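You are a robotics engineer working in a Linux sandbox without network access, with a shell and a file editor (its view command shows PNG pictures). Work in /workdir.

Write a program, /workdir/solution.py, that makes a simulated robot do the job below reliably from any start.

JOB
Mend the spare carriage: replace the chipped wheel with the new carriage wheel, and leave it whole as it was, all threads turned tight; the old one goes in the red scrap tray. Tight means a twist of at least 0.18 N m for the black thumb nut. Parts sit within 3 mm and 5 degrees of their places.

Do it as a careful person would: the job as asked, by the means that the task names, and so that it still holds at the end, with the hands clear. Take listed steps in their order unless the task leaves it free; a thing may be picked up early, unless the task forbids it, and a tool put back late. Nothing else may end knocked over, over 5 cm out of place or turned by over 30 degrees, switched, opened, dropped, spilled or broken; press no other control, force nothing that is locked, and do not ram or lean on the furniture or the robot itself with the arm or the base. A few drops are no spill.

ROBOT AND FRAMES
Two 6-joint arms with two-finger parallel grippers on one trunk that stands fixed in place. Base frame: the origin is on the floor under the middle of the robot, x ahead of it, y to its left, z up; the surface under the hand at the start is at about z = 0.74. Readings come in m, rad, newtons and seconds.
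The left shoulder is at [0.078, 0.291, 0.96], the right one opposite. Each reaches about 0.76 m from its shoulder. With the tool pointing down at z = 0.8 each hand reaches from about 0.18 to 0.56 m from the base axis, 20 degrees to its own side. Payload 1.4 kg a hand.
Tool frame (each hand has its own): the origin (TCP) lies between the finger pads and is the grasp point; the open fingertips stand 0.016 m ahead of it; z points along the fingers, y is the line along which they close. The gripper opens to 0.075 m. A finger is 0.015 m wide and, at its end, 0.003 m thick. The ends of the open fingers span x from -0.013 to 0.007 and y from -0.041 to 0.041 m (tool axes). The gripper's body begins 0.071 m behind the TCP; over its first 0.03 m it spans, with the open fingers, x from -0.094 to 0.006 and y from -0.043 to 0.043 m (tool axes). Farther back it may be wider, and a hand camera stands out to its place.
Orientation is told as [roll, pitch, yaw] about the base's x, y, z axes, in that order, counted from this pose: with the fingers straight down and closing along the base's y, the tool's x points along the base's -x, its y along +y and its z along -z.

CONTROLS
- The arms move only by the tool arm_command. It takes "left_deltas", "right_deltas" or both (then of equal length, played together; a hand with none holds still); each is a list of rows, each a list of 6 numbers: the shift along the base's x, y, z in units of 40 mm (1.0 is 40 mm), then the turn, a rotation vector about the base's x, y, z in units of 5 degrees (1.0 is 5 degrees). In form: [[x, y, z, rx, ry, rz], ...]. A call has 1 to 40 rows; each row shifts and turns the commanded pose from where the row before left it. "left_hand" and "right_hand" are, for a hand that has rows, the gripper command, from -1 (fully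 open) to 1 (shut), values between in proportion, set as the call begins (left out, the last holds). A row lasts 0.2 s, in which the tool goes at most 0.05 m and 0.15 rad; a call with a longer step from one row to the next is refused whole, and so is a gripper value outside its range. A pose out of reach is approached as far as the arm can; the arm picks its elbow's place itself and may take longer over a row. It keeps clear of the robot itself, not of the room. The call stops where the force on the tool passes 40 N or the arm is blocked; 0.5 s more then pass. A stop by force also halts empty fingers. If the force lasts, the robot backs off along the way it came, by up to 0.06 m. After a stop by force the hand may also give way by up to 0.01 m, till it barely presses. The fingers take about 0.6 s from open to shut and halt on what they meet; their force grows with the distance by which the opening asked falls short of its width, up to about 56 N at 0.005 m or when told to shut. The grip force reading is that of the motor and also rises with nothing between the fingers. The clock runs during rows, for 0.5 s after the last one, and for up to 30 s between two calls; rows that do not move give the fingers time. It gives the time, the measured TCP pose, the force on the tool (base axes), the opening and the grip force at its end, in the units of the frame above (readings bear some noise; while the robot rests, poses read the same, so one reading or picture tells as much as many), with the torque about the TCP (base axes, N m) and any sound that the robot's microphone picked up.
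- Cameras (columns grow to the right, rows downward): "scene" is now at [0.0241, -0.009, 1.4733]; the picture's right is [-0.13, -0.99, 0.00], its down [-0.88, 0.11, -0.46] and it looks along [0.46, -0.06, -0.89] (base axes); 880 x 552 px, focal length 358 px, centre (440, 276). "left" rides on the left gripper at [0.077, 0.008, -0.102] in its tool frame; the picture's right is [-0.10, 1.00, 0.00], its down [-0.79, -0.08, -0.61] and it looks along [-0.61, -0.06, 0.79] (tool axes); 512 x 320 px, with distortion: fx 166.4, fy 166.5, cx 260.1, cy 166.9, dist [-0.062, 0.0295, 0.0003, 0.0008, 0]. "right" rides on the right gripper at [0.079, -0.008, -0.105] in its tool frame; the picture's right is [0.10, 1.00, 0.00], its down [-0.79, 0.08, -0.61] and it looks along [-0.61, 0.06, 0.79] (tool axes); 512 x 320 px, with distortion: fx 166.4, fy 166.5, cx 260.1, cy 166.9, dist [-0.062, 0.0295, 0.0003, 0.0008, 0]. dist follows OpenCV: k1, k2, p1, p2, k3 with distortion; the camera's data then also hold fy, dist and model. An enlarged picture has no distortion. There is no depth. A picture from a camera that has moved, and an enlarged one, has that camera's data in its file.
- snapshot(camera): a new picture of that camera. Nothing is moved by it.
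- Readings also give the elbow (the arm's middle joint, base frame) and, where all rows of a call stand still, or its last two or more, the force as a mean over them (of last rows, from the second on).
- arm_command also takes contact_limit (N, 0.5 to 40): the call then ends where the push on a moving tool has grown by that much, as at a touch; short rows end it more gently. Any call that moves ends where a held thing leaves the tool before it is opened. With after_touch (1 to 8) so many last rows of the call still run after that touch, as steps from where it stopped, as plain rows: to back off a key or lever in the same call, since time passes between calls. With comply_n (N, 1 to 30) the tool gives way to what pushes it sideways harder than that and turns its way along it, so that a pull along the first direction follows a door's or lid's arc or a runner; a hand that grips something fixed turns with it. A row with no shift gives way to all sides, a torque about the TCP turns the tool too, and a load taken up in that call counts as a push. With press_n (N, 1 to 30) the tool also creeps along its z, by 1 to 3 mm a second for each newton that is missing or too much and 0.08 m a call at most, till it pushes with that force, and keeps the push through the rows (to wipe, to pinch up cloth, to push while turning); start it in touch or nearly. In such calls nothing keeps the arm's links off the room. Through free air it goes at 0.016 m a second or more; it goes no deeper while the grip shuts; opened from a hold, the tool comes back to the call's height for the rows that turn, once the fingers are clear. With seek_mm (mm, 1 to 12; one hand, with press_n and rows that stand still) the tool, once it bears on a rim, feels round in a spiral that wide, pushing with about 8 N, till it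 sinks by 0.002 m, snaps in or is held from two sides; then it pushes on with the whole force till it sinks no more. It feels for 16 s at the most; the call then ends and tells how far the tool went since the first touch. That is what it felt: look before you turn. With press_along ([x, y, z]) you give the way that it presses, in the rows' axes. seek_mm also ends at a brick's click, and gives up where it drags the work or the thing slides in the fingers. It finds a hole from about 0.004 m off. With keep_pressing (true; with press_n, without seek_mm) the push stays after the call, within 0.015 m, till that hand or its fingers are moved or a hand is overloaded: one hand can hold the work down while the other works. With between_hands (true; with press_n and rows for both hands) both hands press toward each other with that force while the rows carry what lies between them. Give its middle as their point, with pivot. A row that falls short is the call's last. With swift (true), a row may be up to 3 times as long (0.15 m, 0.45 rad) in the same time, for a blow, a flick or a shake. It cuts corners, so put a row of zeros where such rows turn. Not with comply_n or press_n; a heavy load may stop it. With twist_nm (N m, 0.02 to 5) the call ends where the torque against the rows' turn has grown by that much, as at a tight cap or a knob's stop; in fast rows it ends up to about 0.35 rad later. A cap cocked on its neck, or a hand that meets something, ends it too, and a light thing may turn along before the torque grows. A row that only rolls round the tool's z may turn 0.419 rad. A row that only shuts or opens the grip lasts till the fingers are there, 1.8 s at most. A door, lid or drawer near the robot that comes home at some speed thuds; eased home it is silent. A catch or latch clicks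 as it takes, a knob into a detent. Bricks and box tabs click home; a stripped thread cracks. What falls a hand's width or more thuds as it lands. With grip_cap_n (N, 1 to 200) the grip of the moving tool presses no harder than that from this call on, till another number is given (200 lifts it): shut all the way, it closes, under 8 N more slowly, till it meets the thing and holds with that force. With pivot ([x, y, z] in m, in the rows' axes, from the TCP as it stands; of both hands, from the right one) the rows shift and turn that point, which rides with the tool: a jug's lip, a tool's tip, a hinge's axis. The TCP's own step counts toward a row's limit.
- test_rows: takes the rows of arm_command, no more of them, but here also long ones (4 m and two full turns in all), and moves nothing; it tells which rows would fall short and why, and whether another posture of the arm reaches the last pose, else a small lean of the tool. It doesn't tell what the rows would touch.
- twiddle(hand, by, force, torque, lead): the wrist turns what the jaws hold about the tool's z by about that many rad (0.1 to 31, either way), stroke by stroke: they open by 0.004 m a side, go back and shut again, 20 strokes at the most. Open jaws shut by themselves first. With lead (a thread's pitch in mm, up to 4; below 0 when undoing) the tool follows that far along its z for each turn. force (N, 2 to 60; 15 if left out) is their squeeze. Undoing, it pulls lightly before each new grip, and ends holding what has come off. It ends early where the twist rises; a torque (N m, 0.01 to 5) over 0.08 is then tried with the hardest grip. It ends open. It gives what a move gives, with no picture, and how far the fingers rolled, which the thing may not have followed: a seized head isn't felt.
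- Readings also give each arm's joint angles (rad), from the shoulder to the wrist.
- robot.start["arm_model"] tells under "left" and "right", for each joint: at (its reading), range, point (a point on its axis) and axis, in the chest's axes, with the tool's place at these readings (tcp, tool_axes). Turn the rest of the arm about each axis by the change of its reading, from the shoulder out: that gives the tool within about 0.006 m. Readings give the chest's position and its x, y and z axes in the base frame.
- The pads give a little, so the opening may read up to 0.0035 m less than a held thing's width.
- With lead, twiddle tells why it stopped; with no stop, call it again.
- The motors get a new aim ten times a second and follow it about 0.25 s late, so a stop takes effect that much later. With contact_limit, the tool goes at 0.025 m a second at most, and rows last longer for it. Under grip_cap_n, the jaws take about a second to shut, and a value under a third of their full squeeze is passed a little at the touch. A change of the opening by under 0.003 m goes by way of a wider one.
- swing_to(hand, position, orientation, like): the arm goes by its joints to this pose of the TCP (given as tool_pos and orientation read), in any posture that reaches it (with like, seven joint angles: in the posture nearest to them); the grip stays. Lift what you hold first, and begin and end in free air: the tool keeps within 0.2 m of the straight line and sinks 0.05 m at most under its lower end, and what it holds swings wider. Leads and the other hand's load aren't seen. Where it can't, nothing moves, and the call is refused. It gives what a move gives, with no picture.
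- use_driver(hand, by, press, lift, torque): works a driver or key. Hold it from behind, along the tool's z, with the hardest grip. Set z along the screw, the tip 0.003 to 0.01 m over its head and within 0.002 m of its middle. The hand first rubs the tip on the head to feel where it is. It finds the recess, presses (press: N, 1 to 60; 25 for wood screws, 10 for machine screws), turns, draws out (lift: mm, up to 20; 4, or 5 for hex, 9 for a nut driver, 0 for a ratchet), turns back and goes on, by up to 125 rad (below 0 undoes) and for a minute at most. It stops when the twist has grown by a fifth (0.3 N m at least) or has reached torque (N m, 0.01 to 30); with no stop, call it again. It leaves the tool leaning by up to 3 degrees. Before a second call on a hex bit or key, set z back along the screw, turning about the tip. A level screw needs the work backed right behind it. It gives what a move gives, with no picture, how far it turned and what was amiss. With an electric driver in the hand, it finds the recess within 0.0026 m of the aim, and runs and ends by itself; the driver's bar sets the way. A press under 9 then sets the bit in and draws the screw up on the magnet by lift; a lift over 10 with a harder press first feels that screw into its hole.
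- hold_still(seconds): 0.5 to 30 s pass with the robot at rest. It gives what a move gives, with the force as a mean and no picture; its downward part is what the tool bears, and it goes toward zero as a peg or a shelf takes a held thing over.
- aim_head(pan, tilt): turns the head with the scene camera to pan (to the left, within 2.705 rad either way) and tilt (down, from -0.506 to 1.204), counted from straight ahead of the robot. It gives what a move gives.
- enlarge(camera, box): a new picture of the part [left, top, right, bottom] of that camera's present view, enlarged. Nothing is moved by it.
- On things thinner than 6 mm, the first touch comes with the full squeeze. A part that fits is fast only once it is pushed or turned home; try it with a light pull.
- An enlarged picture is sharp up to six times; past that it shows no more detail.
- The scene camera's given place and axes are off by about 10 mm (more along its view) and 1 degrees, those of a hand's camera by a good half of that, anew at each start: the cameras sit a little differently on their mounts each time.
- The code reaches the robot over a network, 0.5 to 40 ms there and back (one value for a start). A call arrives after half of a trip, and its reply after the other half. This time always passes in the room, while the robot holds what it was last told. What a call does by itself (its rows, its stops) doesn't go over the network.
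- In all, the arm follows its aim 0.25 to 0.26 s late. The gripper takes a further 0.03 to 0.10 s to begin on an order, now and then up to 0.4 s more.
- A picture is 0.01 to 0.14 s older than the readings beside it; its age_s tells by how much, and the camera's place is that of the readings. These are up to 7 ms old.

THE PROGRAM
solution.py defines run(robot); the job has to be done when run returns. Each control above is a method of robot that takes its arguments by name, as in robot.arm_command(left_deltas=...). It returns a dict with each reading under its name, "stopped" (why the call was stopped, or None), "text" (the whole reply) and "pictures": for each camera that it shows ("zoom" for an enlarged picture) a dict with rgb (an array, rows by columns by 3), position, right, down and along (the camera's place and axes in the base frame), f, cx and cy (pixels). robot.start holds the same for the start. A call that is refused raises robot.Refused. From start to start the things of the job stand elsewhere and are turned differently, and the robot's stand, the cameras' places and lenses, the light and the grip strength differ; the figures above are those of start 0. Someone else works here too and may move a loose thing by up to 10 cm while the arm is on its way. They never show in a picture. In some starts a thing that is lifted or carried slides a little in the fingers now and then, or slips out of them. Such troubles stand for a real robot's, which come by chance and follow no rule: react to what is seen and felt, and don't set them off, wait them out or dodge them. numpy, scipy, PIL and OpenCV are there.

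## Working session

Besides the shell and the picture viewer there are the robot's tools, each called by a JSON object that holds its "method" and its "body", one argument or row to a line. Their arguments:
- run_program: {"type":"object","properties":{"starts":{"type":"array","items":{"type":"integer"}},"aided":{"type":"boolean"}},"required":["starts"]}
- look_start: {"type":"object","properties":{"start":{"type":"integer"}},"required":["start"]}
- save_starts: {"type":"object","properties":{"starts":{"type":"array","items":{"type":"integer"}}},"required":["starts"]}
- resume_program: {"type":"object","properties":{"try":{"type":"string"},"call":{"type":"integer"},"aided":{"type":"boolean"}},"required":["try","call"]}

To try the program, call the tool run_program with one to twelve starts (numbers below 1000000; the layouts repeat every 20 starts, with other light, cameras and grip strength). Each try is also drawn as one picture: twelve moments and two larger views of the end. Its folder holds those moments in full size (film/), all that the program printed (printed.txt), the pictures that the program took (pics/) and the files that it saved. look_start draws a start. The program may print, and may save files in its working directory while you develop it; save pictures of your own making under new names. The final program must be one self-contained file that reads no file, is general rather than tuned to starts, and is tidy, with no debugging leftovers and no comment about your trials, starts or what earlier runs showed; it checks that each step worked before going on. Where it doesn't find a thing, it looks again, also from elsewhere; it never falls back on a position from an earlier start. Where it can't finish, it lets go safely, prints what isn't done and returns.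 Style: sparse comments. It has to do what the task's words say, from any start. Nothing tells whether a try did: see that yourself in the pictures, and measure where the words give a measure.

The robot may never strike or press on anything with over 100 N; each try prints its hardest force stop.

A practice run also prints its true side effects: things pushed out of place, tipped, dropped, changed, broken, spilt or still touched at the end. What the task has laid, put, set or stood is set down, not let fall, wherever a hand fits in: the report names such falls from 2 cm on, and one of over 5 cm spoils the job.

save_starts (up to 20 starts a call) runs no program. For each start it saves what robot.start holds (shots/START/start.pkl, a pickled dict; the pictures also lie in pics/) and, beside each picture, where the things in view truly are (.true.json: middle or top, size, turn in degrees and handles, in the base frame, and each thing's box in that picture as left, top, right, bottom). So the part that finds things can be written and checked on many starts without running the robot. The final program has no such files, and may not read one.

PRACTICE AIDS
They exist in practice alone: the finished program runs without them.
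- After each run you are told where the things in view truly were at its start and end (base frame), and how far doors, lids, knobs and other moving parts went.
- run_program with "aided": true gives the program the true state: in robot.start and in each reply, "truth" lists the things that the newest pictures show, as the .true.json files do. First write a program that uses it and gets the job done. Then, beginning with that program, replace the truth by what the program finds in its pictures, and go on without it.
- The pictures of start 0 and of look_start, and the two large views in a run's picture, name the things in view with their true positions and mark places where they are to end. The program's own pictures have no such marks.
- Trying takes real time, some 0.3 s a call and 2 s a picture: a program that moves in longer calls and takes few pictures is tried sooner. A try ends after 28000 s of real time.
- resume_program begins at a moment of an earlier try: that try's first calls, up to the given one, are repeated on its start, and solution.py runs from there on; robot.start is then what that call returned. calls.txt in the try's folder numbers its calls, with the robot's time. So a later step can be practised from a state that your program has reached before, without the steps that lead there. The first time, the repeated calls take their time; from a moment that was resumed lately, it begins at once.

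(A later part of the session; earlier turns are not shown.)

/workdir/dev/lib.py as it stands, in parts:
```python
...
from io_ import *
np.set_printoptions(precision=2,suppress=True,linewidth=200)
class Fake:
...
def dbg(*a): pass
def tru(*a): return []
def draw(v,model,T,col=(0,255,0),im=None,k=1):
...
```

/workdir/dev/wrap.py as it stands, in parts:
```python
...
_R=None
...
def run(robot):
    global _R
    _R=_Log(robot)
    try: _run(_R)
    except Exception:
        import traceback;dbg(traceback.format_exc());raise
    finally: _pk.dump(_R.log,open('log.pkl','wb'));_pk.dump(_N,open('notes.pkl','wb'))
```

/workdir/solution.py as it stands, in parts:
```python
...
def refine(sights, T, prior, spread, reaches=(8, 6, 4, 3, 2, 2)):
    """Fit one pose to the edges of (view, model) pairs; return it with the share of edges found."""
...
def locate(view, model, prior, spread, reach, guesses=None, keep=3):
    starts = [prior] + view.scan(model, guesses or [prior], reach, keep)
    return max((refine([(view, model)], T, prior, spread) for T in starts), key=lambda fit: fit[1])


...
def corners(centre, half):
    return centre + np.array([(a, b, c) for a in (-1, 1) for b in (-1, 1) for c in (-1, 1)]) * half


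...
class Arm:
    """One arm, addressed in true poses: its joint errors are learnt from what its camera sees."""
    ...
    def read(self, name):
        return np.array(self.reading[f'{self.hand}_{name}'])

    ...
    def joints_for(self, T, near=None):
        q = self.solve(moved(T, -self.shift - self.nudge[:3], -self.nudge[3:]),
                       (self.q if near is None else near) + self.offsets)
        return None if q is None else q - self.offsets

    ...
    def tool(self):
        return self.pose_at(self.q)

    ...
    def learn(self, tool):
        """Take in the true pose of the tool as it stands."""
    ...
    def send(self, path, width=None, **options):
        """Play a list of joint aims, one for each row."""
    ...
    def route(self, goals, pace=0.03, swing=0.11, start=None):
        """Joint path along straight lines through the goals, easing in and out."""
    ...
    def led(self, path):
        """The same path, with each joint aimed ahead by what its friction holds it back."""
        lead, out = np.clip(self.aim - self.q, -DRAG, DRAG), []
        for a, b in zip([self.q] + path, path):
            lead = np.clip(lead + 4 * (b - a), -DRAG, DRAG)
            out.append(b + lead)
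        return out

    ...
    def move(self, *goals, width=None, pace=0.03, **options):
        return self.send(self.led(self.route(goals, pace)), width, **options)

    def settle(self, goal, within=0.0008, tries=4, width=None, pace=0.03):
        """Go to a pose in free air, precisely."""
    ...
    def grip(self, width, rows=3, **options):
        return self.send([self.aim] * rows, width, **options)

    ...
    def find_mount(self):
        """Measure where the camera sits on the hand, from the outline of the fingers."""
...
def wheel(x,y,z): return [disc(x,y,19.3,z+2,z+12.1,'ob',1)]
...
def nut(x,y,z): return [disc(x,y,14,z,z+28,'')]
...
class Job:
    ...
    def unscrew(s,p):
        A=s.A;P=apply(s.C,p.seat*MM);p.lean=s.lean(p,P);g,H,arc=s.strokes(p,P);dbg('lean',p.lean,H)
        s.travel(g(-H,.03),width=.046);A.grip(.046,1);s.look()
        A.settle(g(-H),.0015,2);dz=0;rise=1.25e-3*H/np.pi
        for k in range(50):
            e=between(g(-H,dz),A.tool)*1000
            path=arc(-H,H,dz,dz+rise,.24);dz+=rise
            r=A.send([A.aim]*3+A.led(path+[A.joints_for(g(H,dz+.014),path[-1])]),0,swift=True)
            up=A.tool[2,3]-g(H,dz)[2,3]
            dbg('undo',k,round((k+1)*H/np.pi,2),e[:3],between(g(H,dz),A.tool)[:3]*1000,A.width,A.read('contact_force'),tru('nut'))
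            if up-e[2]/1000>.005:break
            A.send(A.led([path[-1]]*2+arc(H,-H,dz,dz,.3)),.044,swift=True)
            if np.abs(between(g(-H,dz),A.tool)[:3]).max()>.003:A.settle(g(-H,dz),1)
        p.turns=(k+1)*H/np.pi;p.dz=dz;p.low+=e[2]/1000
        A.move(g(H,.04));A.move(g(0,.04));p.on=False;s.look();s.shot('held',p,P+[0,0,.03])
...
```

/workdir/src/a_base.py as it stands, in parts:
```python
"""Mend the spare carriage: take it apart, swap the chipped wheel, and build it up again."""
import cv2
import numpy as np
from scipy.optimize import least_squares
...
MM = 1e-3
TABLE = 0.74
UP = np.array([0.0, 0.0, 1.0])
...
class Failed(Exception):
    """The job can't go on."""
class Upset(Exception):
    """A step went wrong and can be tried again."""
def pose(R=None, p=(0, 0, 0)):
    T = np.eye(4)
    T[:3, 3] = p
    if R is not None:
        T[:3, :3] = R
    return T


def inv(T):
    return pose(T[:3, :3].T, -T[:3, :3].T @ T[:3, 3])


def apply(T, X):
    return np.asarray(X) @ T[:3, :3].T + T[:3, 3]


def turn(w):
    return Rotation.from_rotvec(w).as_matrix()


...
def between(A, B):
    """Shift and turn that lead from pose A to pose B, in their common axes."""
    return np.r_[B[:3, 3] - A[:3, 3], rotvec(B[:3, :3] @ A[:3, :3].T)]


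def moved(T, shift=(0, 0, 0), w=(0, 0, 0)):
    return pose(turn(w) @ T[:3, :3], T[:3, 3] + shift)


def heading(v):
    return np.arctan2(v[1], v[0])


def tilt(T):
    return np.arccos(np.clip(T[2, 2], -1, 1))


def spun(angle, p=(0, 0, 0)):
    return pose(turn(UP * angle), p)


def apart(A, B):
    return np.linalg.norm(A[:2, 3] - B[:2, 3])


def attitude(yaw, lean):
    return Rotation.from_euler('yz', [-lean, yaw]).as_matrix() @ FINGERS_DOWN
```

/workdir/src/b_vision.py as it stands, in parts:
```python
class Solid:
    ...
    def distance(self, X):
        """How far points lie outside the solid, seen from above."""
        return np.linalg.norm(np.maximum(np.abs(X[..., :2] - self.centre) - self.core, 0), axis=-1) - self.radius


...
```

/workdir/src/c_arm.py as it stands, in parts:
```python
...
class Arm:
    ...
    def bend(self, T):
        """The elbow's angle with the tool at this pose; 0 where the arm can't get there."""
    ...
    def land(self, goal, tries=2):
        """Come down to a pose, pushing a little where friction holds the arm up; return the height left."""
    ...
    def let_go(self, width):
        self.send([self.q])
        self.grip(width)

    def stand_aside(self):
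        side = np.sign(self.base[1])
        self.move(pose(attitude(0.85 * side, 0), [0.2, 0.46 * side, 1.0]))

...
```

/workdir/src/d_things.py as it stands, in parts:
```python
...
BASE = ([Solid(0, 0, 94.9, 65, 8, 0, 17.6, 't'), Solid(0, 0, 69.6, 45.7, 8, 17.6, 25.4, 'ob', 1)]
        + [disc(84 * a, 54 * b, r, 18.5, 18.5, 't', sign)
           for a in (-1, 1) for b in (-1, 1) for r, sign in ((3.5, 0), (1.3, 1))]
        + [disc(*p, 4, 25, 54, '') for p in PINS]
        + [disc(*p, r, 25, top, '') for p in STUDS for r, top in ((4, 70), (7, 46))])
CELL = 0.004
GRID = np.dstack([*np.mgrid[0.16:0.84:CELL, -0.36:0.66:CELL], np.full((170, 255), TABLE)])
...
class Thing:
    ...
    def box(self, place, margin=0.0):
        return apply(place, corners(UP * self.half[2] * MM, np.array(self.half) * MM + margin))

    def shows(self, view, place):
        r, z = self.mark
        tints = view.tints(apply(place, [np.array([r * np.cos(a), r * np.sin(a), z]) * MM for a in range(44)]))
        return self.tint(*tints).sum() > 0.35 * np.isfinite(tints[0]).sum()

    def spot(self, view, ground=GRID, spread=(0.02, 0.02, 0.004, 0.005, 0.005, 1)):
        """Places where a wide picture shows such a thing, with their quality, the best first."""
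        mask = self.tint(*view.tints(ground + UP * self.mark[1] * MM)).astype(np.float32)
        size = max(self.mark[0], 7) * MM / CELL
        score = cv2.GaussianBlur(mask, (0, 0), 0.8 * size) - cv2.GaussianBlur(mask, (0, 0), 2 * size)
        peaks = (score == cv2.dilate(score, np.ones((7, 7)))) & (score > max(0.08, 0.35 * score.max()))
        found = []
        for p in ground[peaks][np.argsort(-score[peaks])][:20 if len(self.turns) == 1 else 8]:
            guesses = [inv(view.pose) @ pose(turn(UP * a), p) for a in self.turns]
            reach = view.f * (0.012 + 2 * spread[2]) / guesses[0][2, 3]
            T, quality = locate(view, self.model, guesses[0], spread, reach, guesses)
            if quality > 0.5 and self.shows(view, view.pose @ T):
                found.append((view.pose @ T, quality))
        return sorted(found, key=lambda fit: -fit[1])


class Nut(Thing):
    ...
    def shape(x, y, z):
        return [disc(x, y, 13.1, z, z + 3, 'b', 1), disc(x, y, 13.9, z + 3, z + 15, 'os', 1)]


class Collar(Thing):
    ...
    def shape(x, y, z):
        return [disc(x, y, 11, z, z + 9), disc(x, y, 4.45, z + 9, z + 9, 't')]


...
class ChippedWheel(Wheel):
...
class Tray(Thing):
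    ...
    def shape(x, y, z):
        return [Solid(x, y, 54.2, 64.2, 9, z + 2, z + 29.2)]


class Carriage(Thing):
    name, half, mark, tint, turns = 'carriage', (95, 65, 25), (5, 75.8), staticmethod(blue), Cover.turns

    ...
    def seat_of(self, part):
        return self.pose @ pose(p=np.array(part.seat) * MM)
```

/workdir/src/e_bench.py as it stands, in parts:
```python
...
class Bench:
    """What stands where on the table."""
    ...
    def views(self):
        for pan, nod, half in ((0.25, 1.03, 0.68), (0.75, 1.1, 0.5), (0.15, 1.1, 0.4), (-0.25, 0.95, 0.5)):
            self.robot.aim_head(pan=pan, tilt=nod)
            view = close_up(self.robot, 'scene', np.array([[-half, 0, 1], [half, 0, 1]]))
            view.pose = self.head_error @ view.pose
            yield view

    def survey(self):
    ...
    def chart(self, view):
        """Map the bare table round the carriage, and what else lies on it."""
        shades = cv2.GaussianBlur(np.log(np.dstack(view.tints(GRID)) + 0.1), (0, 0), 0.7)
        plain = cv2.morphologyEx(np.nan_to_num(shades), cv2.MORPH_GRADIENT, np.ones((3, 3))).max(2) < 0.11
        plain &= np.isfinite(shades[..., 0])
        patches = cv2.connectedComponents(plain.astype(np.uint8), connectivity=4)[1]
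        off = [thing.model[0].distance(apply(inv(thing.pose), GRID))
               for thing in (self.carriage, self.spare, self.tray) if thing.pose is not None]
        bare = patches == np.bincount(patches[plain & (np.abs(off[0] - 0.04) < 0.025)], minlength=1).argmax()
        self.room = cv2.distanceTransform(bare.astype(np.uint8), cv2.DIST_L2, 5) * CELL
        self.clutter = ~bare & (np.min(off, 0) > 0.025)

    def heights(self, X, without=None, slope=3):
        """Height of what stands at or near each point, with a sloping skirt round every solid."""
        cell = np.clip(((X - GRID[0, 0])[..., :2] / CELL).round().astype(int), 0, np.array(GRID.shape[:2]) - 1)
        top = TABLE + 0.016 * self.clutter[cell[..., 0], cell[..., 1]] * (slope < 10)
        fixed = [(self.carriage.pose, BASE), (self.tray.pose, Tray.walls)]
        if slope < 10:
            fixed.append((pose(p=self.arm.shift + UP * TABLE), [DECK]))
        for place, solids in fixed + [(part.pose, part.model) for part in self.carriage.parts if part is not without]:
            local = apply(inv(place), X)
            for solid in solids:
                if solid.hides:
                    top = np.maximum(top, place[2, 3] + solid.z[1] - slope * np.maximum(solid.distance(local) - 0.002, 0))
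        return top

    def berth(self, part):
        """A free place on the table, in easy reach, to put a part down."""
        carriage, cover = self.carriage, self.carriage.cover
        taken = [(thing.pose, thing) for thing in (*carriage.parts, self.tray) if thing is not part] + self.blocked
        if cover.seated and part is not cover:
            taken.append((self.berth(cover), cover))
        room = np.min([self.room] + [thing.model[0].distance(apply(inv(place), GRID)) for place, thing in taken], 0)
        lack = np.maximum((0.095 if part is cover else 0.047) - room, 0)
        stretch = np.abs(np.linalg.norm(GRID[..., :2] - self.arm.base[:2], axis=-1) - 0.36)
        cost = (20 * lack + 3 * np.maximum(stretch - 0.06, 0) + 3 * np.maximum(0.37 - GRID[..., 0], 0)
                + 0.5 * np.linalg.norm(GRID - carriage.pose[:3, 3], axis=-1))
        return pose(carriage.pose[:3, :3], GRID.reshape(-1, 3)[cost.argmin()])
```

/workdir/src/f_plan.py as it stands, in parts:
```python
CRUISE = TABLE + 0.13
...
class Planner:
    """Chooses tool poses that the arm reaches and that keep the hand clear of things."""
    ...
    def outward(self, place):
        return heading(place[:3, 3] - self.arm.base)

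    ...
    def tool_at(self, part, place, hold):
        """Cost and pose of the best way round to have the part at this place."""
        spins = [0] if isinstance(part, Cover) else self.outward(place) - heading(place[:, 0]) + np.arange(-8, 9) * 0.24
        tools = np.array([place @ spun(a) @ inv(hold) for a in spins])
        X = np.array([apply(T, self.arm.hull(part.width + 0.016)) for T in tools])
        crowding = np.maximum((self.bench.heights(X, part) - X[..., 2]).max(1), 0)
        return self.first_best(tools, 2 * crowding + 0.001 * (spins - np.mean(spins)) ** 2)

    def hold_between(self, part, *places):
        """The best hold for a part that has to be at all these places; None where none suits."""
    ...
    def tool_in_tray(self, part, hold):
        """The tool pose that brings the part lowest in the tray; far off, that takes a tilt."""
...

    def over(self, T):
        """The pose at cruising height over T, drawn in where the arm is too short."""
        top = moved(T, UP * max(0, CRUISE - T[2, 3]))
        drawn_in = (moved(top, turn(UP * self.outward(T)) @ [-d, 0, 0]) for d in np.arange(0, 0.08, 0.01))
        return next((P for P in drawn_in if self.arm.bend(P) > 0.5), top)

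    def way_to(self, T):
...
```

View /workdir/dev/t.png

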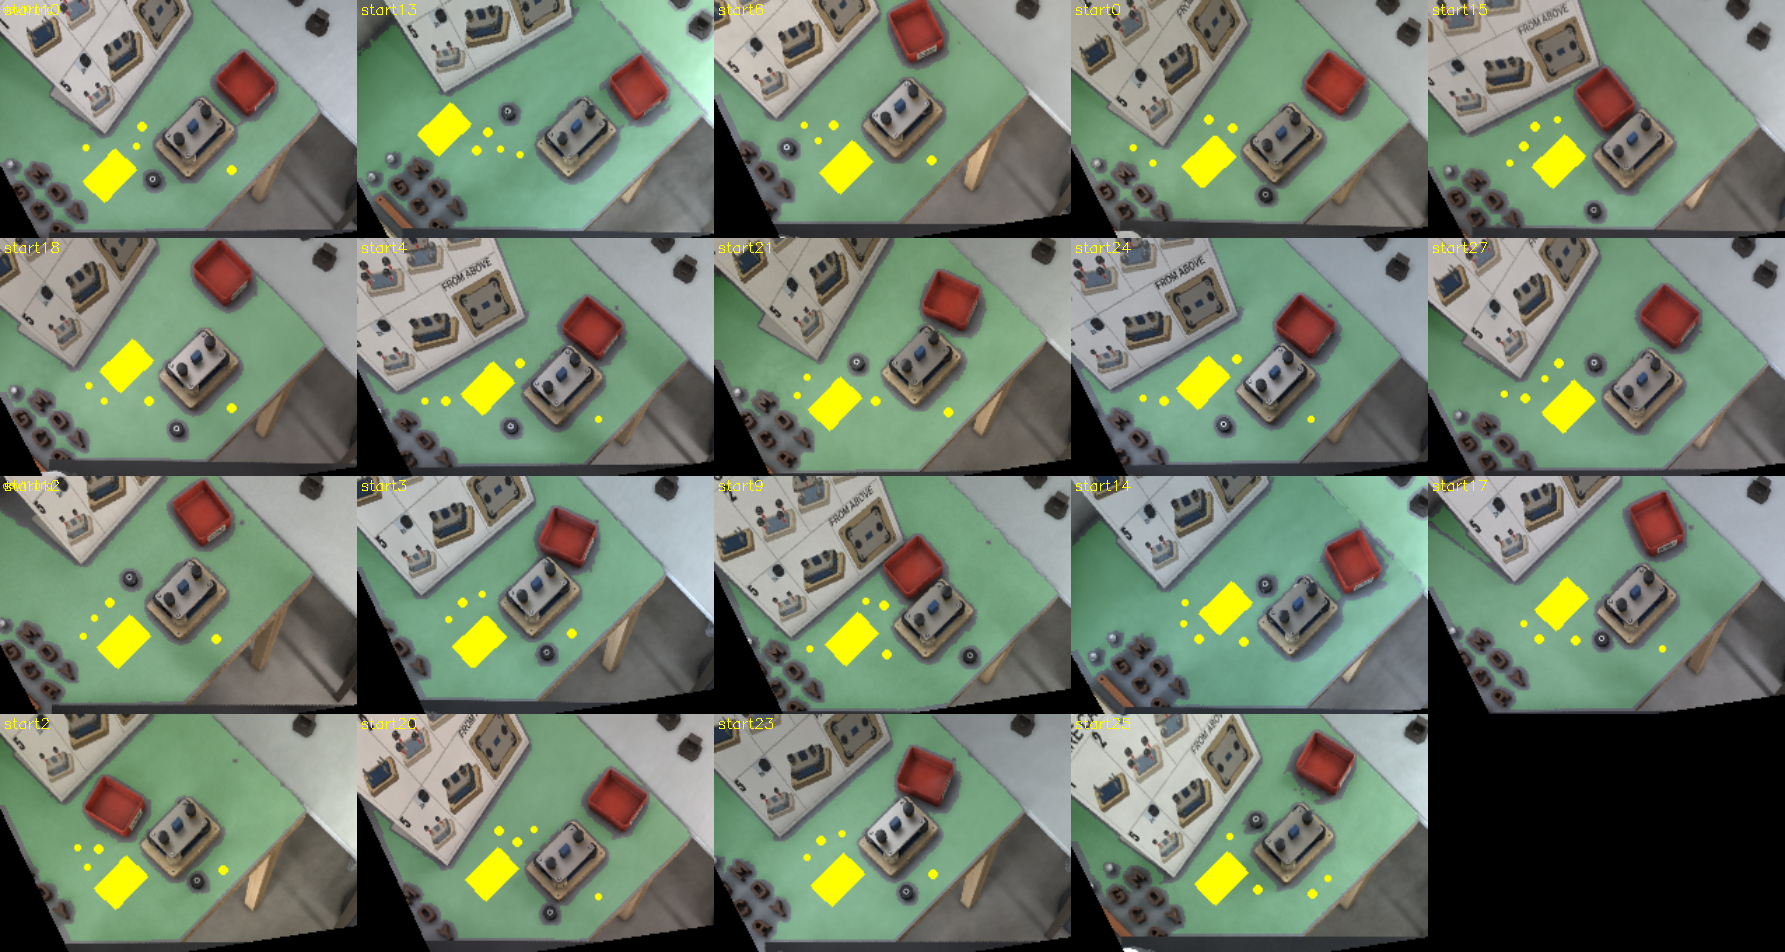

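```bash
cd /workdir && python3 - <<'E'
p='src/d_things.py';s=open(p).read()
s=s.replace("""    def spot(self""","""    def fit(self, view, guess, spread=0.01):
        \"\"\"The pose near a guess at which a close picture shows this thing, or None.\"\"\"
        prior = inv(view.pose) @ guess
        guesses = [moved(prior @ spun(a), prior[:3, 3] * k) for k in (-0.08, -0.04, 0, 0.04, 0.08)
                   for a in ((0,) if len(self.turns) == 1 else (-0.12, 0, 0.12))]
        reach = min(view.f * 0.013 / abs(prior[2, 3]), 90)
        T, quality = locate(view, self.model, prior, [spread] * 3 + [0.003, 0.003, 0.2], reach, guesses)
        tilted = refine([(view, self.model)], T, prior, [spread] * 3 + [0.2] * 3, (14, 10, 8, 6, 4, 3, 2, 2))
        if tilted[1] > quality + 0.12:
            T, quality = tilted
        dbg('   fit', self.name, round(quality, 2), between(guess, view.pose @ T) * 1000, self.shows(view, view.pose @ T))
        return view.pose @ T if quality > 0.6 and self.shows(view, view.pose @ T) else None

    def spot(self""")
s=s.replace("inv(view.pose) @ pose(turn(UP * a), p)","inv(view.pose) @ spun(a, p)")
s=s.replace("""        return self.pose @ pose(p=np.array(part.seat) * MM)
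""","""        return self.pose @ pose(p=np.array(part.seat) * MM)

    def seats(self, part, rise=0.002):
        if part.seat is None:
            return False
        seat = self.seat_of(part)
        return apart(seat, part.pose) < 0.003 and -0.003 < part.pose[2, 3] - seat[2, 3] < rise and tilt(part.pose) < 0.07

    def under(self, place):
        return BASE[0].distance((inv(self.pose) @ place)[:3, 3]) < 0
""")
open(p,'w').write(s)
p='src/e_bench.py';s=open(p).read()
s=s.replace("""        cell = np.clip(((X - GRID[0, 0])[..., :2] / CELL).round().astype(int), 0, np.array(GRID.shape[:2]) - 1)
        top = TABLE + 0.016 * self.clutter[cell[..., 0], cell[..., 1]] * (slope < 10)
""","""        top = TABLE + 0.016 * (self.in_clutter(X) > 0) * (slope < 10)
""")
s=s.replace("""        self.clutter = ~bare & (np.min(off, 0) > 0.025)
""","""        self.clutter = cv2.distanceTransform((~bare & (np.min(off, 0) > 0.025)).astype(np.uint8), cv2.DIST_L2, 5) * CELL

    def in_clutter(self, X):
        cell = np.clip(((X - GRID[0, 0])[..., :2] / CELL).round().astype(int), 0, np.array(GRID.shape[:2]) - 1)
        return self.clutter[cell[..., 0], cell[..., 1]]

    def candidates(self, thing, view):
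        \"\"\"Places where a wide picture may show a thing that has strayed.\"\"\"
        ground = np.dstack([GRID[..., :2], self.heights(GRID, thing, 1000)])
        twins = [part.pose for part in self.carriage.parts if part.tint is thing.tint and part is not thing]
        places = [place for place, _ in thing.spot(view, ground)
                  if self.in_clutter(place[:3, 3]) < 0.015 and all(apart(place, twin) > 0.015 for twin in twins)]
        return [place @ spun(np.pi * (place[:, 0] @ thing.pose[:, 0] < 0)) for place in places[:2]]
""")
s=s.replace("fixed = [(self.carriage.pose, BASE), (self.tray.pose, Tray.walls)]","fixed = [(self.carriage.pose, BASE)] + [(self.tray.pose, Tray.walls)] * (without is not self.tray)")
s=s.replace("+ 0.5 * np.linalg.norm(GRID - carriage.pose[:3, 3], axis=-1))","+ 0.5 * np.linalg.norm(GRID - carriage.pose[:3, 3], axis=-1) + 0.5 * np.abs(GRID[..., 1] - self.arm.base[1]))")
open(p,'w').write(s)
p='src/f_plan.py';s=open(p).read()
s=s.replace("""    def over(self""","""    def viewpoint(self, place, swing=0.0):
        for lean in (0.25, 0.4, 0.55, 0.7, 0.85, 0.0):
            R = attitude(self.outward(place) + swing, lean)
            T = pose(R, np.r_[place[:2, 3], TABLE] - R[:, 2] * 0.16 / np.cos(lean))
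            if self.arm.bend(T) > 0.7:
                return T
        return None

    def over(self""")
open(p,'w').write(s)
E
cat > src/g_wrench.py <<'E'
PITCH = 0.00125
THREAD = 0.008
TIGHT = 0.42


class Wrench:
    """Strokes of the hand round a stud. Heights are those of the nut over its seat."""

    def __init__(self, arm, seat, hold):
        self.arm, self.hold = arm, hold
        self.seat = spun(heading(seat[:3, 3] - arm.base), seat[:3, 3])
        self.swing = max((a for a in np.arange(0.6, 1.55, 0.1)
                          if all(arm.bend(self.at(side * a, 0.02)) > 0.6 for side in (-1, 1))), default=0.5)
        self.lead = PITCH * self.swing / np.pi
        self.strokes = range(int(1.7 * THREAD / self.lead))

    def at(self, angle, height):
        return self.seat @ spun(angle, UP * height) @ inv(self.hold)

    @property
    def place(self):
        return inv(self.seat) @ self.arm.tool @ self.hold

    @property
    def twist(self):
        """The lesser of two measures: the motors' torque, and how far the soft wrist lags."""
        return min(self.arm.read('wrist_torque')[2], 10 * (self.arm.q - self.arm.aim)[5] - 0.08)

    def arc(self, angle, height, rate):
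        start, path = heading(self.place[:, 0]), [self.arm.q]
        n = int(abs(angle - start) / rate) + 1
        for s in np.clip((np.arange(n + 1) + 0.5) / n, 0, 1):
            path.append(self.arm.joints_for(self.at(start + s * (angle - start), height), path[-1]))
            if path[-1] is None:
                raise Upset('the nut is out of reach')
        return path[1:]

    def swing_back(self, angle, height, within=0.003):
        arm = self.arm
        arm.send([arm.q] * 2 + arm.led(self.arc(angle, height, 0.3)), 0.044, swift=True, grip_cap_n=200)
        if np.abs(self.place[:3, 3] - UP * height).max() > within:
            arm.settle(self.at(angle, height), within, 2)

    def check_grip(self):
        if abs(self.arm.width - Nut.width) > 0.003:
            raise Upset('the fingers lost the nut')

    def comes_off(self, angle, height, level):
        """After a light pull from that level: where the nut seems to follow, pull on to be sure."""
        if self.place[2, 3] - level > 0.004:
            self.arm.move(self.at(angle, height + 0.023))
            dbg('   pulled', (self.place[2, 3] - level) * 1000, self.arm.read('contact_force'))
            if self.place[2, 3] - level > 0.011:
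                return True
            self.arm.move(self.at(angle, height - 0.002), pace=0.006)
        return False

    def undo(self, height):
        arm = self.arm
        for _ in self.strokes:
            self.swing_back(-self.swing, height)
            level, height = self.place[2, 3], min(height + self.lead, THREAD)
            path = self.arc(self.swing, height, 0.24) + self.arc(self.swing, height + 0.014, 0.24)[-1:]
            arm.send([arm.aim] * 3 + arm.led(path), 0, swift=True)
            dbg('   undo', _, round(height * 1000, 1), round((self.place[2, 3] - level) * 1000, 1), self.place[:3, 3] * 1000, arm.width)
            self.check_grip()
            if self.comes_off(self.swing, height, level):
                return moved(self.at(self.swing, 0), UP * level)
        raise Failed('a nut does not come off')

    def start(self):
        """Turn the held nut into its thread; return whether it has caught."""
        arm = self.arm
        arm.send(arm.led(self.arc(-self.swing, THREAD - 0.004, 0.12)))
        level = self.place[2, 3]
        arm.move(self.at(-self.swing, level + 0.013))
        dbg('   started', round(level * 1000, 1), self.place[:3, 3] * 1000, arm.width)
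        self.check_grip()
        return not self.comes_off(-self.swing, level, level)

    def do_up(self, height):
        arm = self.arm
        for _ in self.strokes:
            self.swing_back(self.swing, height)
            height = max(height - self.lead, 0)
            arm.grip(0, 3, grip_cap_n=30)
            try:
                arm.send(arm.led(self.arc(-self.swing, height - 0.001, 0.12)), twist_nm=0.2)
                resists = self.twist > 0.15
            except Upset:
                resists = True
            dbg('   do', _, round(height * 1000, 1), self.place[:3, 3] * 1000, round(heading(self.place[:, 0]), 2), arm.width, arm.read('wrist_torque')[2], round(self.twist, 2))
            self.check_grip()
            if resists and self.pull_tight(height):
                return
        raise Upset('a nut does not get tight')

    def pull_tight(self, height):
        self.swing_back(0.3, height, 0.001)
        self.arm.grip(0, 3)
        self.check_grip()
        for angle in np.arange(0.26, -0.6, -0.04):
            self.arm.move(self.at(angle, height))
            dbg('   tight', round(angle, 2), self.arm.read('wrist_torque')[2], round(10 * (self.arm.q - self.arm.aim)[5] - 0.08, 2), self.arm.width)
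            if self.twist > TIGHT:
                return True
        return False


E
cat > src/h_job.py <<'E'
class Job:
    def __init__(self, robot):
        self.arm, self.idle_arm = Arm(robot, 'left'), Arm(robot, 'right')
        self.bench = Bench(robot, self.arm)
        self.plan = Planner(self.arm, self.bench)
        self.carriage = self.bench.carriage
        self.held, self.hold = None, None

    def prepare(self):
        self.idle_arm.stand_aside()
        self.arm.stand_aside()
        self.bench.survey()
        if not any(self.arm.find_mount() for _ in self.circle(self.bench.berth(self.carriage.cover))):
            raise Failed('the hand camera does not make out the fingers')
        if sum(self.look() is not None for _ in self.circle(self.carriage.pose)) < 2:
            raise Failed('the hand camera does not make out the carriage')

    def travel(self, T, width=None):
        self.arm.move(*self.plan.way_to(T), T, width=width)

    def circle(self, place, swings=(0, -1.0, 1.0)):
        """Take the hand's camera round a place, pausing at each viewpoint."""
        for swing in swings:
            viewpoint = self.plan.viewpoint(place, swing)
            if viewpoint is not None:
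                self.travel(viewpoint)
                yield swing

    def picture(self, points, border=4):
        view = self.arm.picture(points, border)
        note('pic', self.arm, held=self.held and self.held.name, hold=self.hold, C=self.carriage.pose, parts=[(p.name, p.pose, p.seated) for p in self.carriage.parts], tray=self.bench.tray.pose)
        if self.held is not None:
            view.blockers = [(solid, inv(self.arm.mount) @ self.hold) for solid in self.held.model if solid.hides]
        return view

    def look(self):
        """Correct the arm's model from a picture of the carriage; return that picture, or None."""
        arm, place, model = self.arm, self.carriage.pose, self.carriage.shape()
        view = self.picture(self.carriage.box(place), 4 if len(arm.fixes) > 2 else 25)
        prior = inv(view.pose) @ place
        T, quality = locate(view, model, prior, [0.002] * 3 + [0.005] * 3, 15)
        if len(arm.fixes) < 3 or quality < 0.6:
            guesses = [moved(prior @ spun(0.06 * a), prior[:3, 3] * 0.04 * k) for a in range(-2, 3) for k in range(-2, 3)]
            T, quality = locate(view, model, prior, [0.02] * 3 + [0.1] * 3, 75, guesses, 4)
        dbg('   look', round(quality, 2), between(arm.tool, place @ inv(T) @ inv(arm.mount)) * 1000)
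        if quality < 0.6:
            return None
        view.pose = place @ inv(T)
        arm.learn(view.pose @ inv(arm.mount))
        return view

    def measure(self, thing, guess):
        if self.carriage.under(guess):
            self.look()
        place = thing.fit(self.picture(thing.box(guess, 0.008)), guess)
        if place is not None:
            thing.pose = place
            thing.seated = self.carriage.seats(thing)
            dbg('   at', thing.name, thing.seated, place[:3, 3] * 1000, 'err', tru(thing.name, place, self.carriage.pose))
        return place is not None

    def wide_views(self, place):
        for _ in self.circle(place):
            yield self.picture(corners(place[:3, 3], [0.15, 0.15, 0]))
        self.arm.stand_aside()
        yield from self.bench.views()

    def clues(self, thing):
        yield thing.pose
        if thing.seat is not None and apart(thing.pose, self.carriage.seat_of(thing)) < 0.03:
            yield self.carriage.seat_of(thing)
        for view in self.wide_views(thing.pose):
            yield from self.bench.candidates(thing, view)

    def find(self, thing):
        if not (self.measure(thing, thing.pose)
                or any(self.measure(thing, guess) for guess in self.clues(thing) for _ in self.circle(guess, [0]))):
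            raise Failed(f'the {thing.name} was not found')

    def take(self, part, *targets):
        arm, plan, expected = self.arm, self.plan, part.pose
        hold = plan.hold_between(part, expected, *targets)
        if hold is None:
            hold = plan.hold_between(part, expected, self.bench.berth(part))
        if hold is None:
            raise Failed(f'the hand does not get at the {part.name}')
        grasp = plan.tool_at(part, expected, hold)[1]
        self.travel(moved(grasp, expected[:3, 2] * 0.036), part.width + 0.018)
        if not self.measure(part, expected) or apart(expected, part.pose) > 0.01:
            raise Upset(f'the {part.name} has moved')
        grasp, axis = part.pose @ inv(expected) @ grasp, part.pose[:3, 2]
        arm.settle(moved(grasp, axis * 0.015), tries=2)
        short = arm.land(grasp)
        dbg('   landed', between(grasp, arm.tool)[:3] * 1000, arm.read('contact_force'))
        if short < 0.004:
            if isinstance(part, Nut) and self.carriage.seats(part, THREAD + 0.002):
                seat = self.carriage.seat_of(part)
                grasp = Wrench(arm, seat, hold).undo(max(part.pose[2, 3] - seat[2, 3], 0))
            else:
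                arm.grip(0, 4)
                hold = inv(arm.tool) @ grasp @ hold
                hold[1, 3] = 0
        dbg('   gripped', arm.width)
        if short >= 0.004 or abs(arm.width - part.width) > 0.003:
            plan.shunned.append(grasp)
            raise Upset(f'the fingers missed the {part.name}')
        self.held, self.hold, part.seated = part, hold, False
        arm.move(moved(grasp, UP * 0.045), pace=0.006)

    def hover(self, part, place, height):
        """Carry the held part over a place and see how it sits in the fingers; return the tool's goal."""
        goal = self.plan.tool_at(part, place, self.hold)[1]
        if goal is None:
            raise Upset(f'the {part.name} needs another grip')
        self.travel(moved(goal, UP * height))
        if self.carriage.under(place):
            self.look()
        expected = self.arm.tool @ self.hold
        seen = part.fit(self.arm.picture(part.box(expected, 0.005)), expected, 0.004)
        note('held', self.arm, held=part.name, hold=self.hold)
        if seen is None:
            return goal
        dbg('   in hand err', tru(part.name, seen, self.carriage.pose))
        target, self.hold = goal @ self.hold, inv(self.arm.tool) @ seen
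        return target @ inv(self.hold)

    def lose_hold(self):
        part, self.held = self.held, None
        place = self.arm.tool @ self.hold
        middle = apply(place, UP * part.half[2] * MM)
        floor = min(place[2, 3], self.bench.heights(middle, part, 1000))
        part.pose = spun(heading(place[:, 0]), [*middle[:2], floor])

    def release(self, play=0.014):
        width = self.held.width + play
        self.lose_hold()
        self.arm.let_go(width)
        self.arm.move(moved(self.arm.tool, UP * 0.04), pace=0.012)

    def park(self, part):
        berth = self.bench.berth(part)
        goal = moved(self.hover(part, berth, 0.025), -UP * 0.001)
        short = self.arm.land(goal, 1)
        dbg('   down', between(goal, self.arm.tool)[:3] * 1000, self.arm.read('contact_force'))
        if short > 0.007:
            self.bench.blocked.append((berth, part))
            raise Upset('the place on the table is taken')
        self.release()

    def feel_in(self, goal, within):
        """Lower the held part to a goal, circling ever wider where it stands on a tip."""
        arm = self.arm
        for radius in (0.004, 0.008, 0.012, 0):
            short = arm.land(goal, 1)
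            dbg('   in', between(goal, arm.tool)[:3] * 1000, arm.read('contact_force'))
            if short < within:
                return
            drop = max(short - 0.007, -0.003)
            circle = [moved(goal, [radius * np.cos(a), radius * np.sin(a), drop]) for a in np.arange(12) * 0.8]
            arm.send(arm.route(circle + [moved(goal, UP * drop)])[1::2])
        raise Upset(f'the {self.held.name} does not go on')

    def put_on(self, part):
        arm, seat = self.arm, self.carriage.seat_of(part)
        goal = self.hover(part, seat, part.hover + 0.008)
        arm.settle(moved(goal, UP * part.hover), 0.0008)
        if isinstance(part, Nut):
            self.feel_in(moved(goal, UP * (THREAD - 0.001)), 0.004)
            if not Wrench(arm, seat, self.hold).start():
                raise Upset('the nut has not caught its thread')
        else:
            self.feel_in(moved(goal, UP * (part.hover - 0.02)), 0.005)
            self.feel_in(moved(goal, -UP * 0.001), 0.003)
        self.release()

    def scrap(self, part):
        arm, tray = self.arm, self.bench.tray
        for _ in self.circle(tray.pose, [0]):
            self.find(tray)
        expected, goal = tray.pose, self.plan.tool_in_tray(part, self.hold)
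        if goal is None:
            raise Failed('the tray is out of reach')
        self.travel(moved(goal, UP * 0.04))
        if not self.measure(tray, expected) or apart(tray.pose, expected) > 0.012:
            raise Upset('the tray has moved')
        goal = moved(goal, between(expected, tray.pose)[:3])
        arm.settle(moved(goal, UP * 0.02), 0.002, 2)
        short = arm.land(goal, 1)
        dbg('   tray', between(goal, arm.tool)[:3] * 1000, arm.read('contact_force'))
        if short > 0.012:
            self.plan.shunned.append(goal)
            raise Upset('the hand does not get down into the tray')
        self.release(0.01)

    def back_off(self):
        arm = self.arm
        if self.held is not None and abs(arm.width - self.held.width) > 0.004:
            self.lose_hold()
        if self.held is None:
            arm.grip(arm.width + 0.014, grip_cap_n=200)
        arm.move(moved(arm.tool, UP * np.clip(CRUISE - arm.tool[2, 3], 0, 0.035)), pace=0.008)

    def bring(self, part, deliver, arrived, *targets):
        """Take a part and deliver it, again and again till it is seen to have arrived."""
        misses = 0
        for _ in range(8):
            try:
                if self.held is None:
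                    self.take(part, *targets)
                    misses = 0
                (deliver if misses < 2 else self.park)(part)
            except Upset as trouble:
                print(f'{part.name}: {trouble}')
                dbg('UPSET', trouble)
                misses += 1
                with suppress(Upset):
                    self.back_off()
            with suppress(Upset):
                if self.held is None:
                    self.find(part)
                    if arrived(part):
                        return
        raise Failed(f'the {part.name} did not get to its place')

    def take_off(self, part):
        self.bring(part, self.park, lambda p: p.pose[2, 3] < TABLE + 0.007 and tilt(p.pose) < 0.15, self.bench.berth(part))

    def fit_on(self, part):
        rise = THREAD + 0.002 if isinstance(part, Nut) else 0.002
        self.bring(part, self.put_on, lambda p: self.carriage.seats(p, rise), self.carriage.seat_of(part))

    def screw_on(self, nut):
        seat = self.carriage.seat_of(nut)
        for _ in range(4):
            if not self.carriage.seats(nut, THREAD + 0.002):
                self.fit_on(nut)
            wrench = Wrench(self.arm, seat, self.plan.hold_between(nut, seat))
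            height, tight = np.clip(nut.pose[2, 3] - seat[2, 3], 0, THREAD), False
            with suppress(Upset):
                self.travel(wrench.at(wrench.swing, height + 0.025), 0.044)
                self.arm.settle(wrench.at(wrench.swing, height), 0.0015, 2)
                wrench.do_up(height)
                tight = True
                self.arm.let_go(0.044)
            self.back_off()
            self.find(nut)
            if tight and nut.seated:
                return
        raise Failed('a nut is not tight on its seat')

    def scrap_chipped_wheel(self):
        carriage, old = self.carriage, ChippedWheel()
        for _ in self.circle(carriage.pose):
            view = self.look()
            worn = [wheel for wheel in carriage.wheels if view is not None and old.shows(view, wheel.pose)]
            if len(worn) == 1:
                break
        else:
            raise Failed('no wheel looks chipped')
        old.seat, old.pose, old.seated = worn[0].seat, worn[0].pose, True
        carriage.parts[carriage.parts.index(worn[0])] = old
        self.bench.spare.seat = old.seat
        self.bring(old, self.scrap, self.bench.tray.holds)

    def leave(self):
        with suppress(Upset):
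            if self.held is not None:
                self.park(self.held)
        with suppress(Upset):
            self.back_off()
            self.arm.move(self.plan.over(self.arm.tool))
            self.arm.stand_aside()


def run(robot):
    job = Job(robot)
    carriage = job.carriage
    steps = [('find the things', job.prepare)]
    steps += [(f'take a {p.name} off', job.take_off, p) for p in (*carriage.nuts, *carriage.collars, carriage.cover)]
    steps += [('put the chipped wheel in the tray', job.scrap_chipped_wheel)]
    steps += [(f'fit a {p.name}', job.fit_on, p) for p in (job.bench.spare, carriage.cover, *carriage.collars[::-1])]
    steps += [('screw a thumb nut tight', job.screw_on, p) for p in carriage.nuts[::-1]]
    while steps:
        _, action, *parts = steps[0]
        dbg('STEP', _)
        try:
            action(*parts)
        except (Failed, Upset, robot.Refused) as trouble:
            print(f'Stopped: {trouble}. Not done: ' + '; '.join(name for name, *_ in steps) + '.')
            dbg('FAILED', trouble, __import__('traceback').format_exc())
            break
        steps.pop(0)
    job.leave()
E
python3 - <<'E'
p='/workdir/src/d_things.py';s=open(p).read()
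s=s.replace("""z + 2, z + 29.2)]
""","""z + 2, z + 29.2)]

    def holds(self, part):
        return (np.abs((inv(self.pose) @ part.pose)[:3, 3]) < [0.04, 0.05, 0.02]).all()
""")
open(p,'w').write(s)
p='/workdir/src/a_base.py';s=open(p).read()
s=s.replace("import cv2\n","from contextlib import suppress\n\nimport cv2\n")
open(p,'w').write(s)
p='/workdir/dev/wrap.py';s=open(p).read()
a=s.index("def tru(");b=s.index("_N=[]")
s=s[:a]+'''def tru(name,place,C):
    key={'new wheel':'carriage wheel'}.get(name,name);h={'thumb nut':.0083,'collar':.0045,'cover plate':.015,'scrap tray':.015}.get(name,.007)
    T=[t for t in _R.truth if key in t['name'] and 'centre' in t]
    c=[t for t in _R.start.get('truth',[]) if 'cover' in t['name']]
    if not T or not c: return None
    c=c[0]['centre'];a=np.sqrt(.5);u,v=round((c[0]-c[1])*a,2),round((c[0]+c[1])*a,2)
    p=apply(spun(-np.pi/4,[(u+v)*a,(v-u)*a,.74])@inv(C)@place,UP*h)
    t=min(T,key=lambda t:np.linalg.norm(p-t['centre']))
    return f"{((p-t['centre'])*1000).round(1)} tilt {t['tilt']}"
'''+s[b:]
s=s.replace("precision=2","precision=1")
open(p,'w').write(s)
E
cat >> dev/lib.py <<'E'
def note(*a,**k): pass
E
cat > dev/build.sh <<'E'
#!/bin/bash
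cd /workdir
if [ "$1" = final ]; then cat src/*.py | grep -vE '^\s*(dbg|note)\(' > solution.py; else cat src/*.py dev/wrap.py > solution.py; fi
python3 -c "import ast;ast.parse(open('solution.py').read())" && wc -l solution.py
E
bash dev/build.sh; python3 -m pyflakes solution.py 2>&1 | head
```

```text
1336 solution.py
python3.13: No module named pyflakes
```

{"method": "run_program", "body": {
  "starts": [2,15,5],
  "aided": true
}}

```text
start 2: the program ran to its end; ended at 1002 s after 451 calls; force stops 0; side effects: none; picture: runs/012_start2/film.png
truly, at the start (base frame, m): carriage wheel middle [0.36, 0.083, 0.747], turned -167.0 degrees; carriage wheel middle [0.496, 0.061, 0.779], turned -45.0 degrees; carriage wheel middle [0.547, 0.112, 0.779], turned -45.0 degrees; carriage wheel middle [0.465, 0.194, 0.779], turned -45.0 degrees; carriage cover plate middle [0.481, 0.127, 0.802], turned -45.0 degrees; black thumb nut middle [0.445, 0.163, 0.81], turned -45.0 degrees; black thumb nut middle [0.516, 0.092, 0.81], turned -45.0 degrees; chipped wheel middle [0.414, 0.143, 0.779], turned -45.0 degrees; red scrap tray top [0.566, 0.308, 0.744], turned -31.0 degrees; letter y cutout middle [0.278, 0.465, 0.748], turned -51.0 degrees; red scrap tray middle [0.566, 0.308, 0.755], turned -31.0 degrees; letter o cutout middle [0.332, 0.519, 0.748], turned -50.0 degrees; letter a cutout middle [0.228, 0.515, 0.748], turned -35.0 degrees; letter c cutout middle [0.282, 0.569, 0.748], turned -57.0 degrees; letter m cutout middle [0.387, 0.574, 0.748], turned -41.0 degrees; short frame strip middle [0.239, 0.617, 0.746], turned 45.0 degrees
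truly, at the end (base frame, m): carriage wheel middle [0.414, 0.143, 0.779], turned -129.0 degrees; carriage wheel middle [0.496, 0.061, 0.779], turned -45.0 degrees; carriage wheel middle [0.547, 0.112, 0.779], turned -45.0 degrees; carriage wheel middle [0.465, 0.194, 0.779], turned -45.0 degrees; carriage cover plate middle [0.48, 0.127, 0.802], turned -45.0 degrees; brass collar middle [0.445, 0.163, 0.797], turned -48.0 degrees; brass collar middle [0.515, 0.092, 0.797], turned -47.0 degrees; black thumb nut middle [0.445, 0.163, 0.81], turned -56.0 degrees; black thumb nut middle [0.516, 0.092, 0.81], turned -49.0 degrees; chipped wheel middle [0.567, 0.307, 0.751], turned -47.0 degrees; red scrap tray top [0.566, 0.308, 0.744], turned -31.0 degrees; letter a cutout middle [0.228, 0.515, 0.748], turned -35.0 degrees; letter y cutout middle [0.278, 0.465, 0.748], turned -51.0 degrees; letter c cutout middle [0.282, 0.569, 0.748], turned -57.0 degrees; letter o cutout middle [0.332, 0.519, 0.748], turned -50.0 degrees; short frame strip middle [0.239, 0.617, 0.746], turned 45.0 degrees
cover plate: stopped in row 9 (left hand): the held thing left the tool; the commanded pose is now the measured one

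start 15: the program ran to its end; ended at 961 s after 414 calls; force stops 0; side effects: none; picture: runs/012_start15/film.png
truly, at the start (base frame, m): carriage wheel middle [0.239, 0.166, 0.747], turned -144.0 degrees; carriage wheel middle [0.426, -0.01, 0.779], turned -45.0 degrees; carriage wheel middle [0.477, 0.041, 0.779], turned -45.0 degrees; carriage wheel middle [0.395, 0.123, 0.779], turned -45.0 degrees; carriage cover plate middle [0.41, 0.057, 0.802], turned -45.0 degrees; black thumb nut middle [0.375, 0.092, 0.81], turned -45.0 degrees; black thumb nut middle [0.445, 0.021, 0.81], turned -45.0 degrees; chipped wheel middle [0.344, 0.072, 0.779], turned -45.0 degrees; red scrap tray top [0.544, 0.137, 0.744], turned 129.0 degrees; letter y cutout middle [0.207, 0.394, 0.748], turned -51.0 degrees; letter o cutout middle [0.262, 0.448, 0.748], turned -50.0 degrees; red scrap tray middle [0.544, 0.137, 0.755], turned 129.0 degrees; letter a cutout middle [0.157, 0.444, 0.748], turned -35.0 degrees; letter c cutout middle [0.211, 0.499, 0.748], turned -57.0 degrees; letter m cutout middle [0.316, 0.503, 0.748], turned -41.0 degrees
truly, at the end (base frame, m): carriage wheel middle [0.344, 0.073, 0.779], turned -103.0 degrees; carriage wheel middle [0.426, -0.01, 0.779], turned -45.0 degrees; carriage wheel middle [0.477, 0.041, 0.779], turned -45.0 degrees; carriage wheel middle [0.395, 0.123, 0.779], turned -45.0 degrees; carriage cover plate middle [0.41, 0.057, 0.802], turned -45.0 degrees; brass collar middle [0.374, 0.093, 0.797], turned -44.0 degrees; brass collar middle [0.445, 0.022, 0.797], turned -44.0 degrees; black thumb nut middle [0.375, 0.092, 0.81], turned -49.0 degrees; black thumb nut middle [0.445, 0.021, 0.81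], turned -47.0 degrees; chipped wheel middle [0.543, 0.137, 0.751], turned -52.0 degrees; red scrap tray top [0.544, 0.137, 0.744], turned 129.0 degrees; letter y cutout middle [0.207, 0.394, 0.748], turned -51.0 degrees; letter a cutout middle [0.157, 0.444, 0.748], turned -35.0 degrees; letter o cutout middle [0.262, 0.448, 0.748], turned -50.0 degrees; letter c cutout middle [0.211, 0.499, 0.748], turned -57.0 degrees; short frame strip middle [0.168, 0.546, 0.746], turned 45.0 degrees

start 5: the program ran to its end; ended at 637 s after 315 calls; force stops 0; side effects: none; picture: runs/012_start5/film.png
truly, at the start (base frame, m): carriage wheel middle [0.514, 0.128, 0.747], turned -93.0 degrees; carriage wheel middle [0.461, -0.045, 0.779], turned -45.0 degrees; carriage wheel middle [0.512, 0.006, 0.779], turned -45.0 degrees; carriage wheel middle [0.43, 0.088, 0.779], turned -45.0 degrees; carriage cover plate middle [0.445, 0.021, 0.802], turned -45.0 degrees; black thumb nut middle [0.41, 0.057, 0.81], turned -45.0 degrees; black thumb nut middle [0.481, -0.014, 0.81], turned -45.0 degrees; chipped wheel middle [0.379, 0.037, 0.779], turned -45.0 degrees; red scrap tray top [0.665, -0.065, 0.744], turned -31.0 degrees; letter y cutout middle [0.242, 0.359, 0.748], turned -51.0 degrees; letter o cutout middle [0.297, 0.413, 0.748], turned -50.0 degrees; leaflet middle [0.581, 0.318, 0.873], turned -36.0 degrees; letter a cutout middle [0.192, 0.409, 0.748], turned -35.0 degrees; letter c cutout middle [0.247, 0.463, 0.748], turned -57.0 degrees; letter m cutout middle [0.351, 0.467, 0.748], turned -41.0 degrees; red scrap tray middle [0.665, -0.065, 0.755], turned -31.0 degrees
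truly, at the end (base frame, m): carriage wheel middle [0.379, 0.037, 0.779], turned -84.0 degrees; carriage wheel middle [0.461, -0.045, 0.779], turned -45.0 degrees; carriage wheel middle [0.43, 0.088, 0.779], turned -45.0 degrees; carriage cover plate middle [0.445, 0.021, 0.802], turned -45.0 degrees; brass collar middle [0.41, 0.056, 0.797], turned -43.0 degrees; brass collar middle [0.481, -0.015, 0.797], turned -34.0 degrees; black thumb nut middle [0.441, 0.222, 0.748], turned -34.0 degrees; black thumb nut middle [0.481, -0.014, 0.818], turned -139.0 degrees; chipped wheel middle [0.676, -0.073, 0.751], turned -84.0 degrees; red scrap tray top [0.665, -0.065, 0.744], turned -31.0 degrees; red scrap tray middle [0.665, -0.065, 0.755], turned -31.0 degrees; leaflet middle [0.581, 0.318, 0.873], turned -36.0 degrees; letter y cutout middle [0.242, 0.359, 0.748], turned -51.0 degrees
collar: the collar does not go on
thumb nut: a place is out of reach
thumb nut: a place is out of reach
Stopped: a place is out of reach. Not done: screw a thumb nut tight; screw a thumb nut tight.
```

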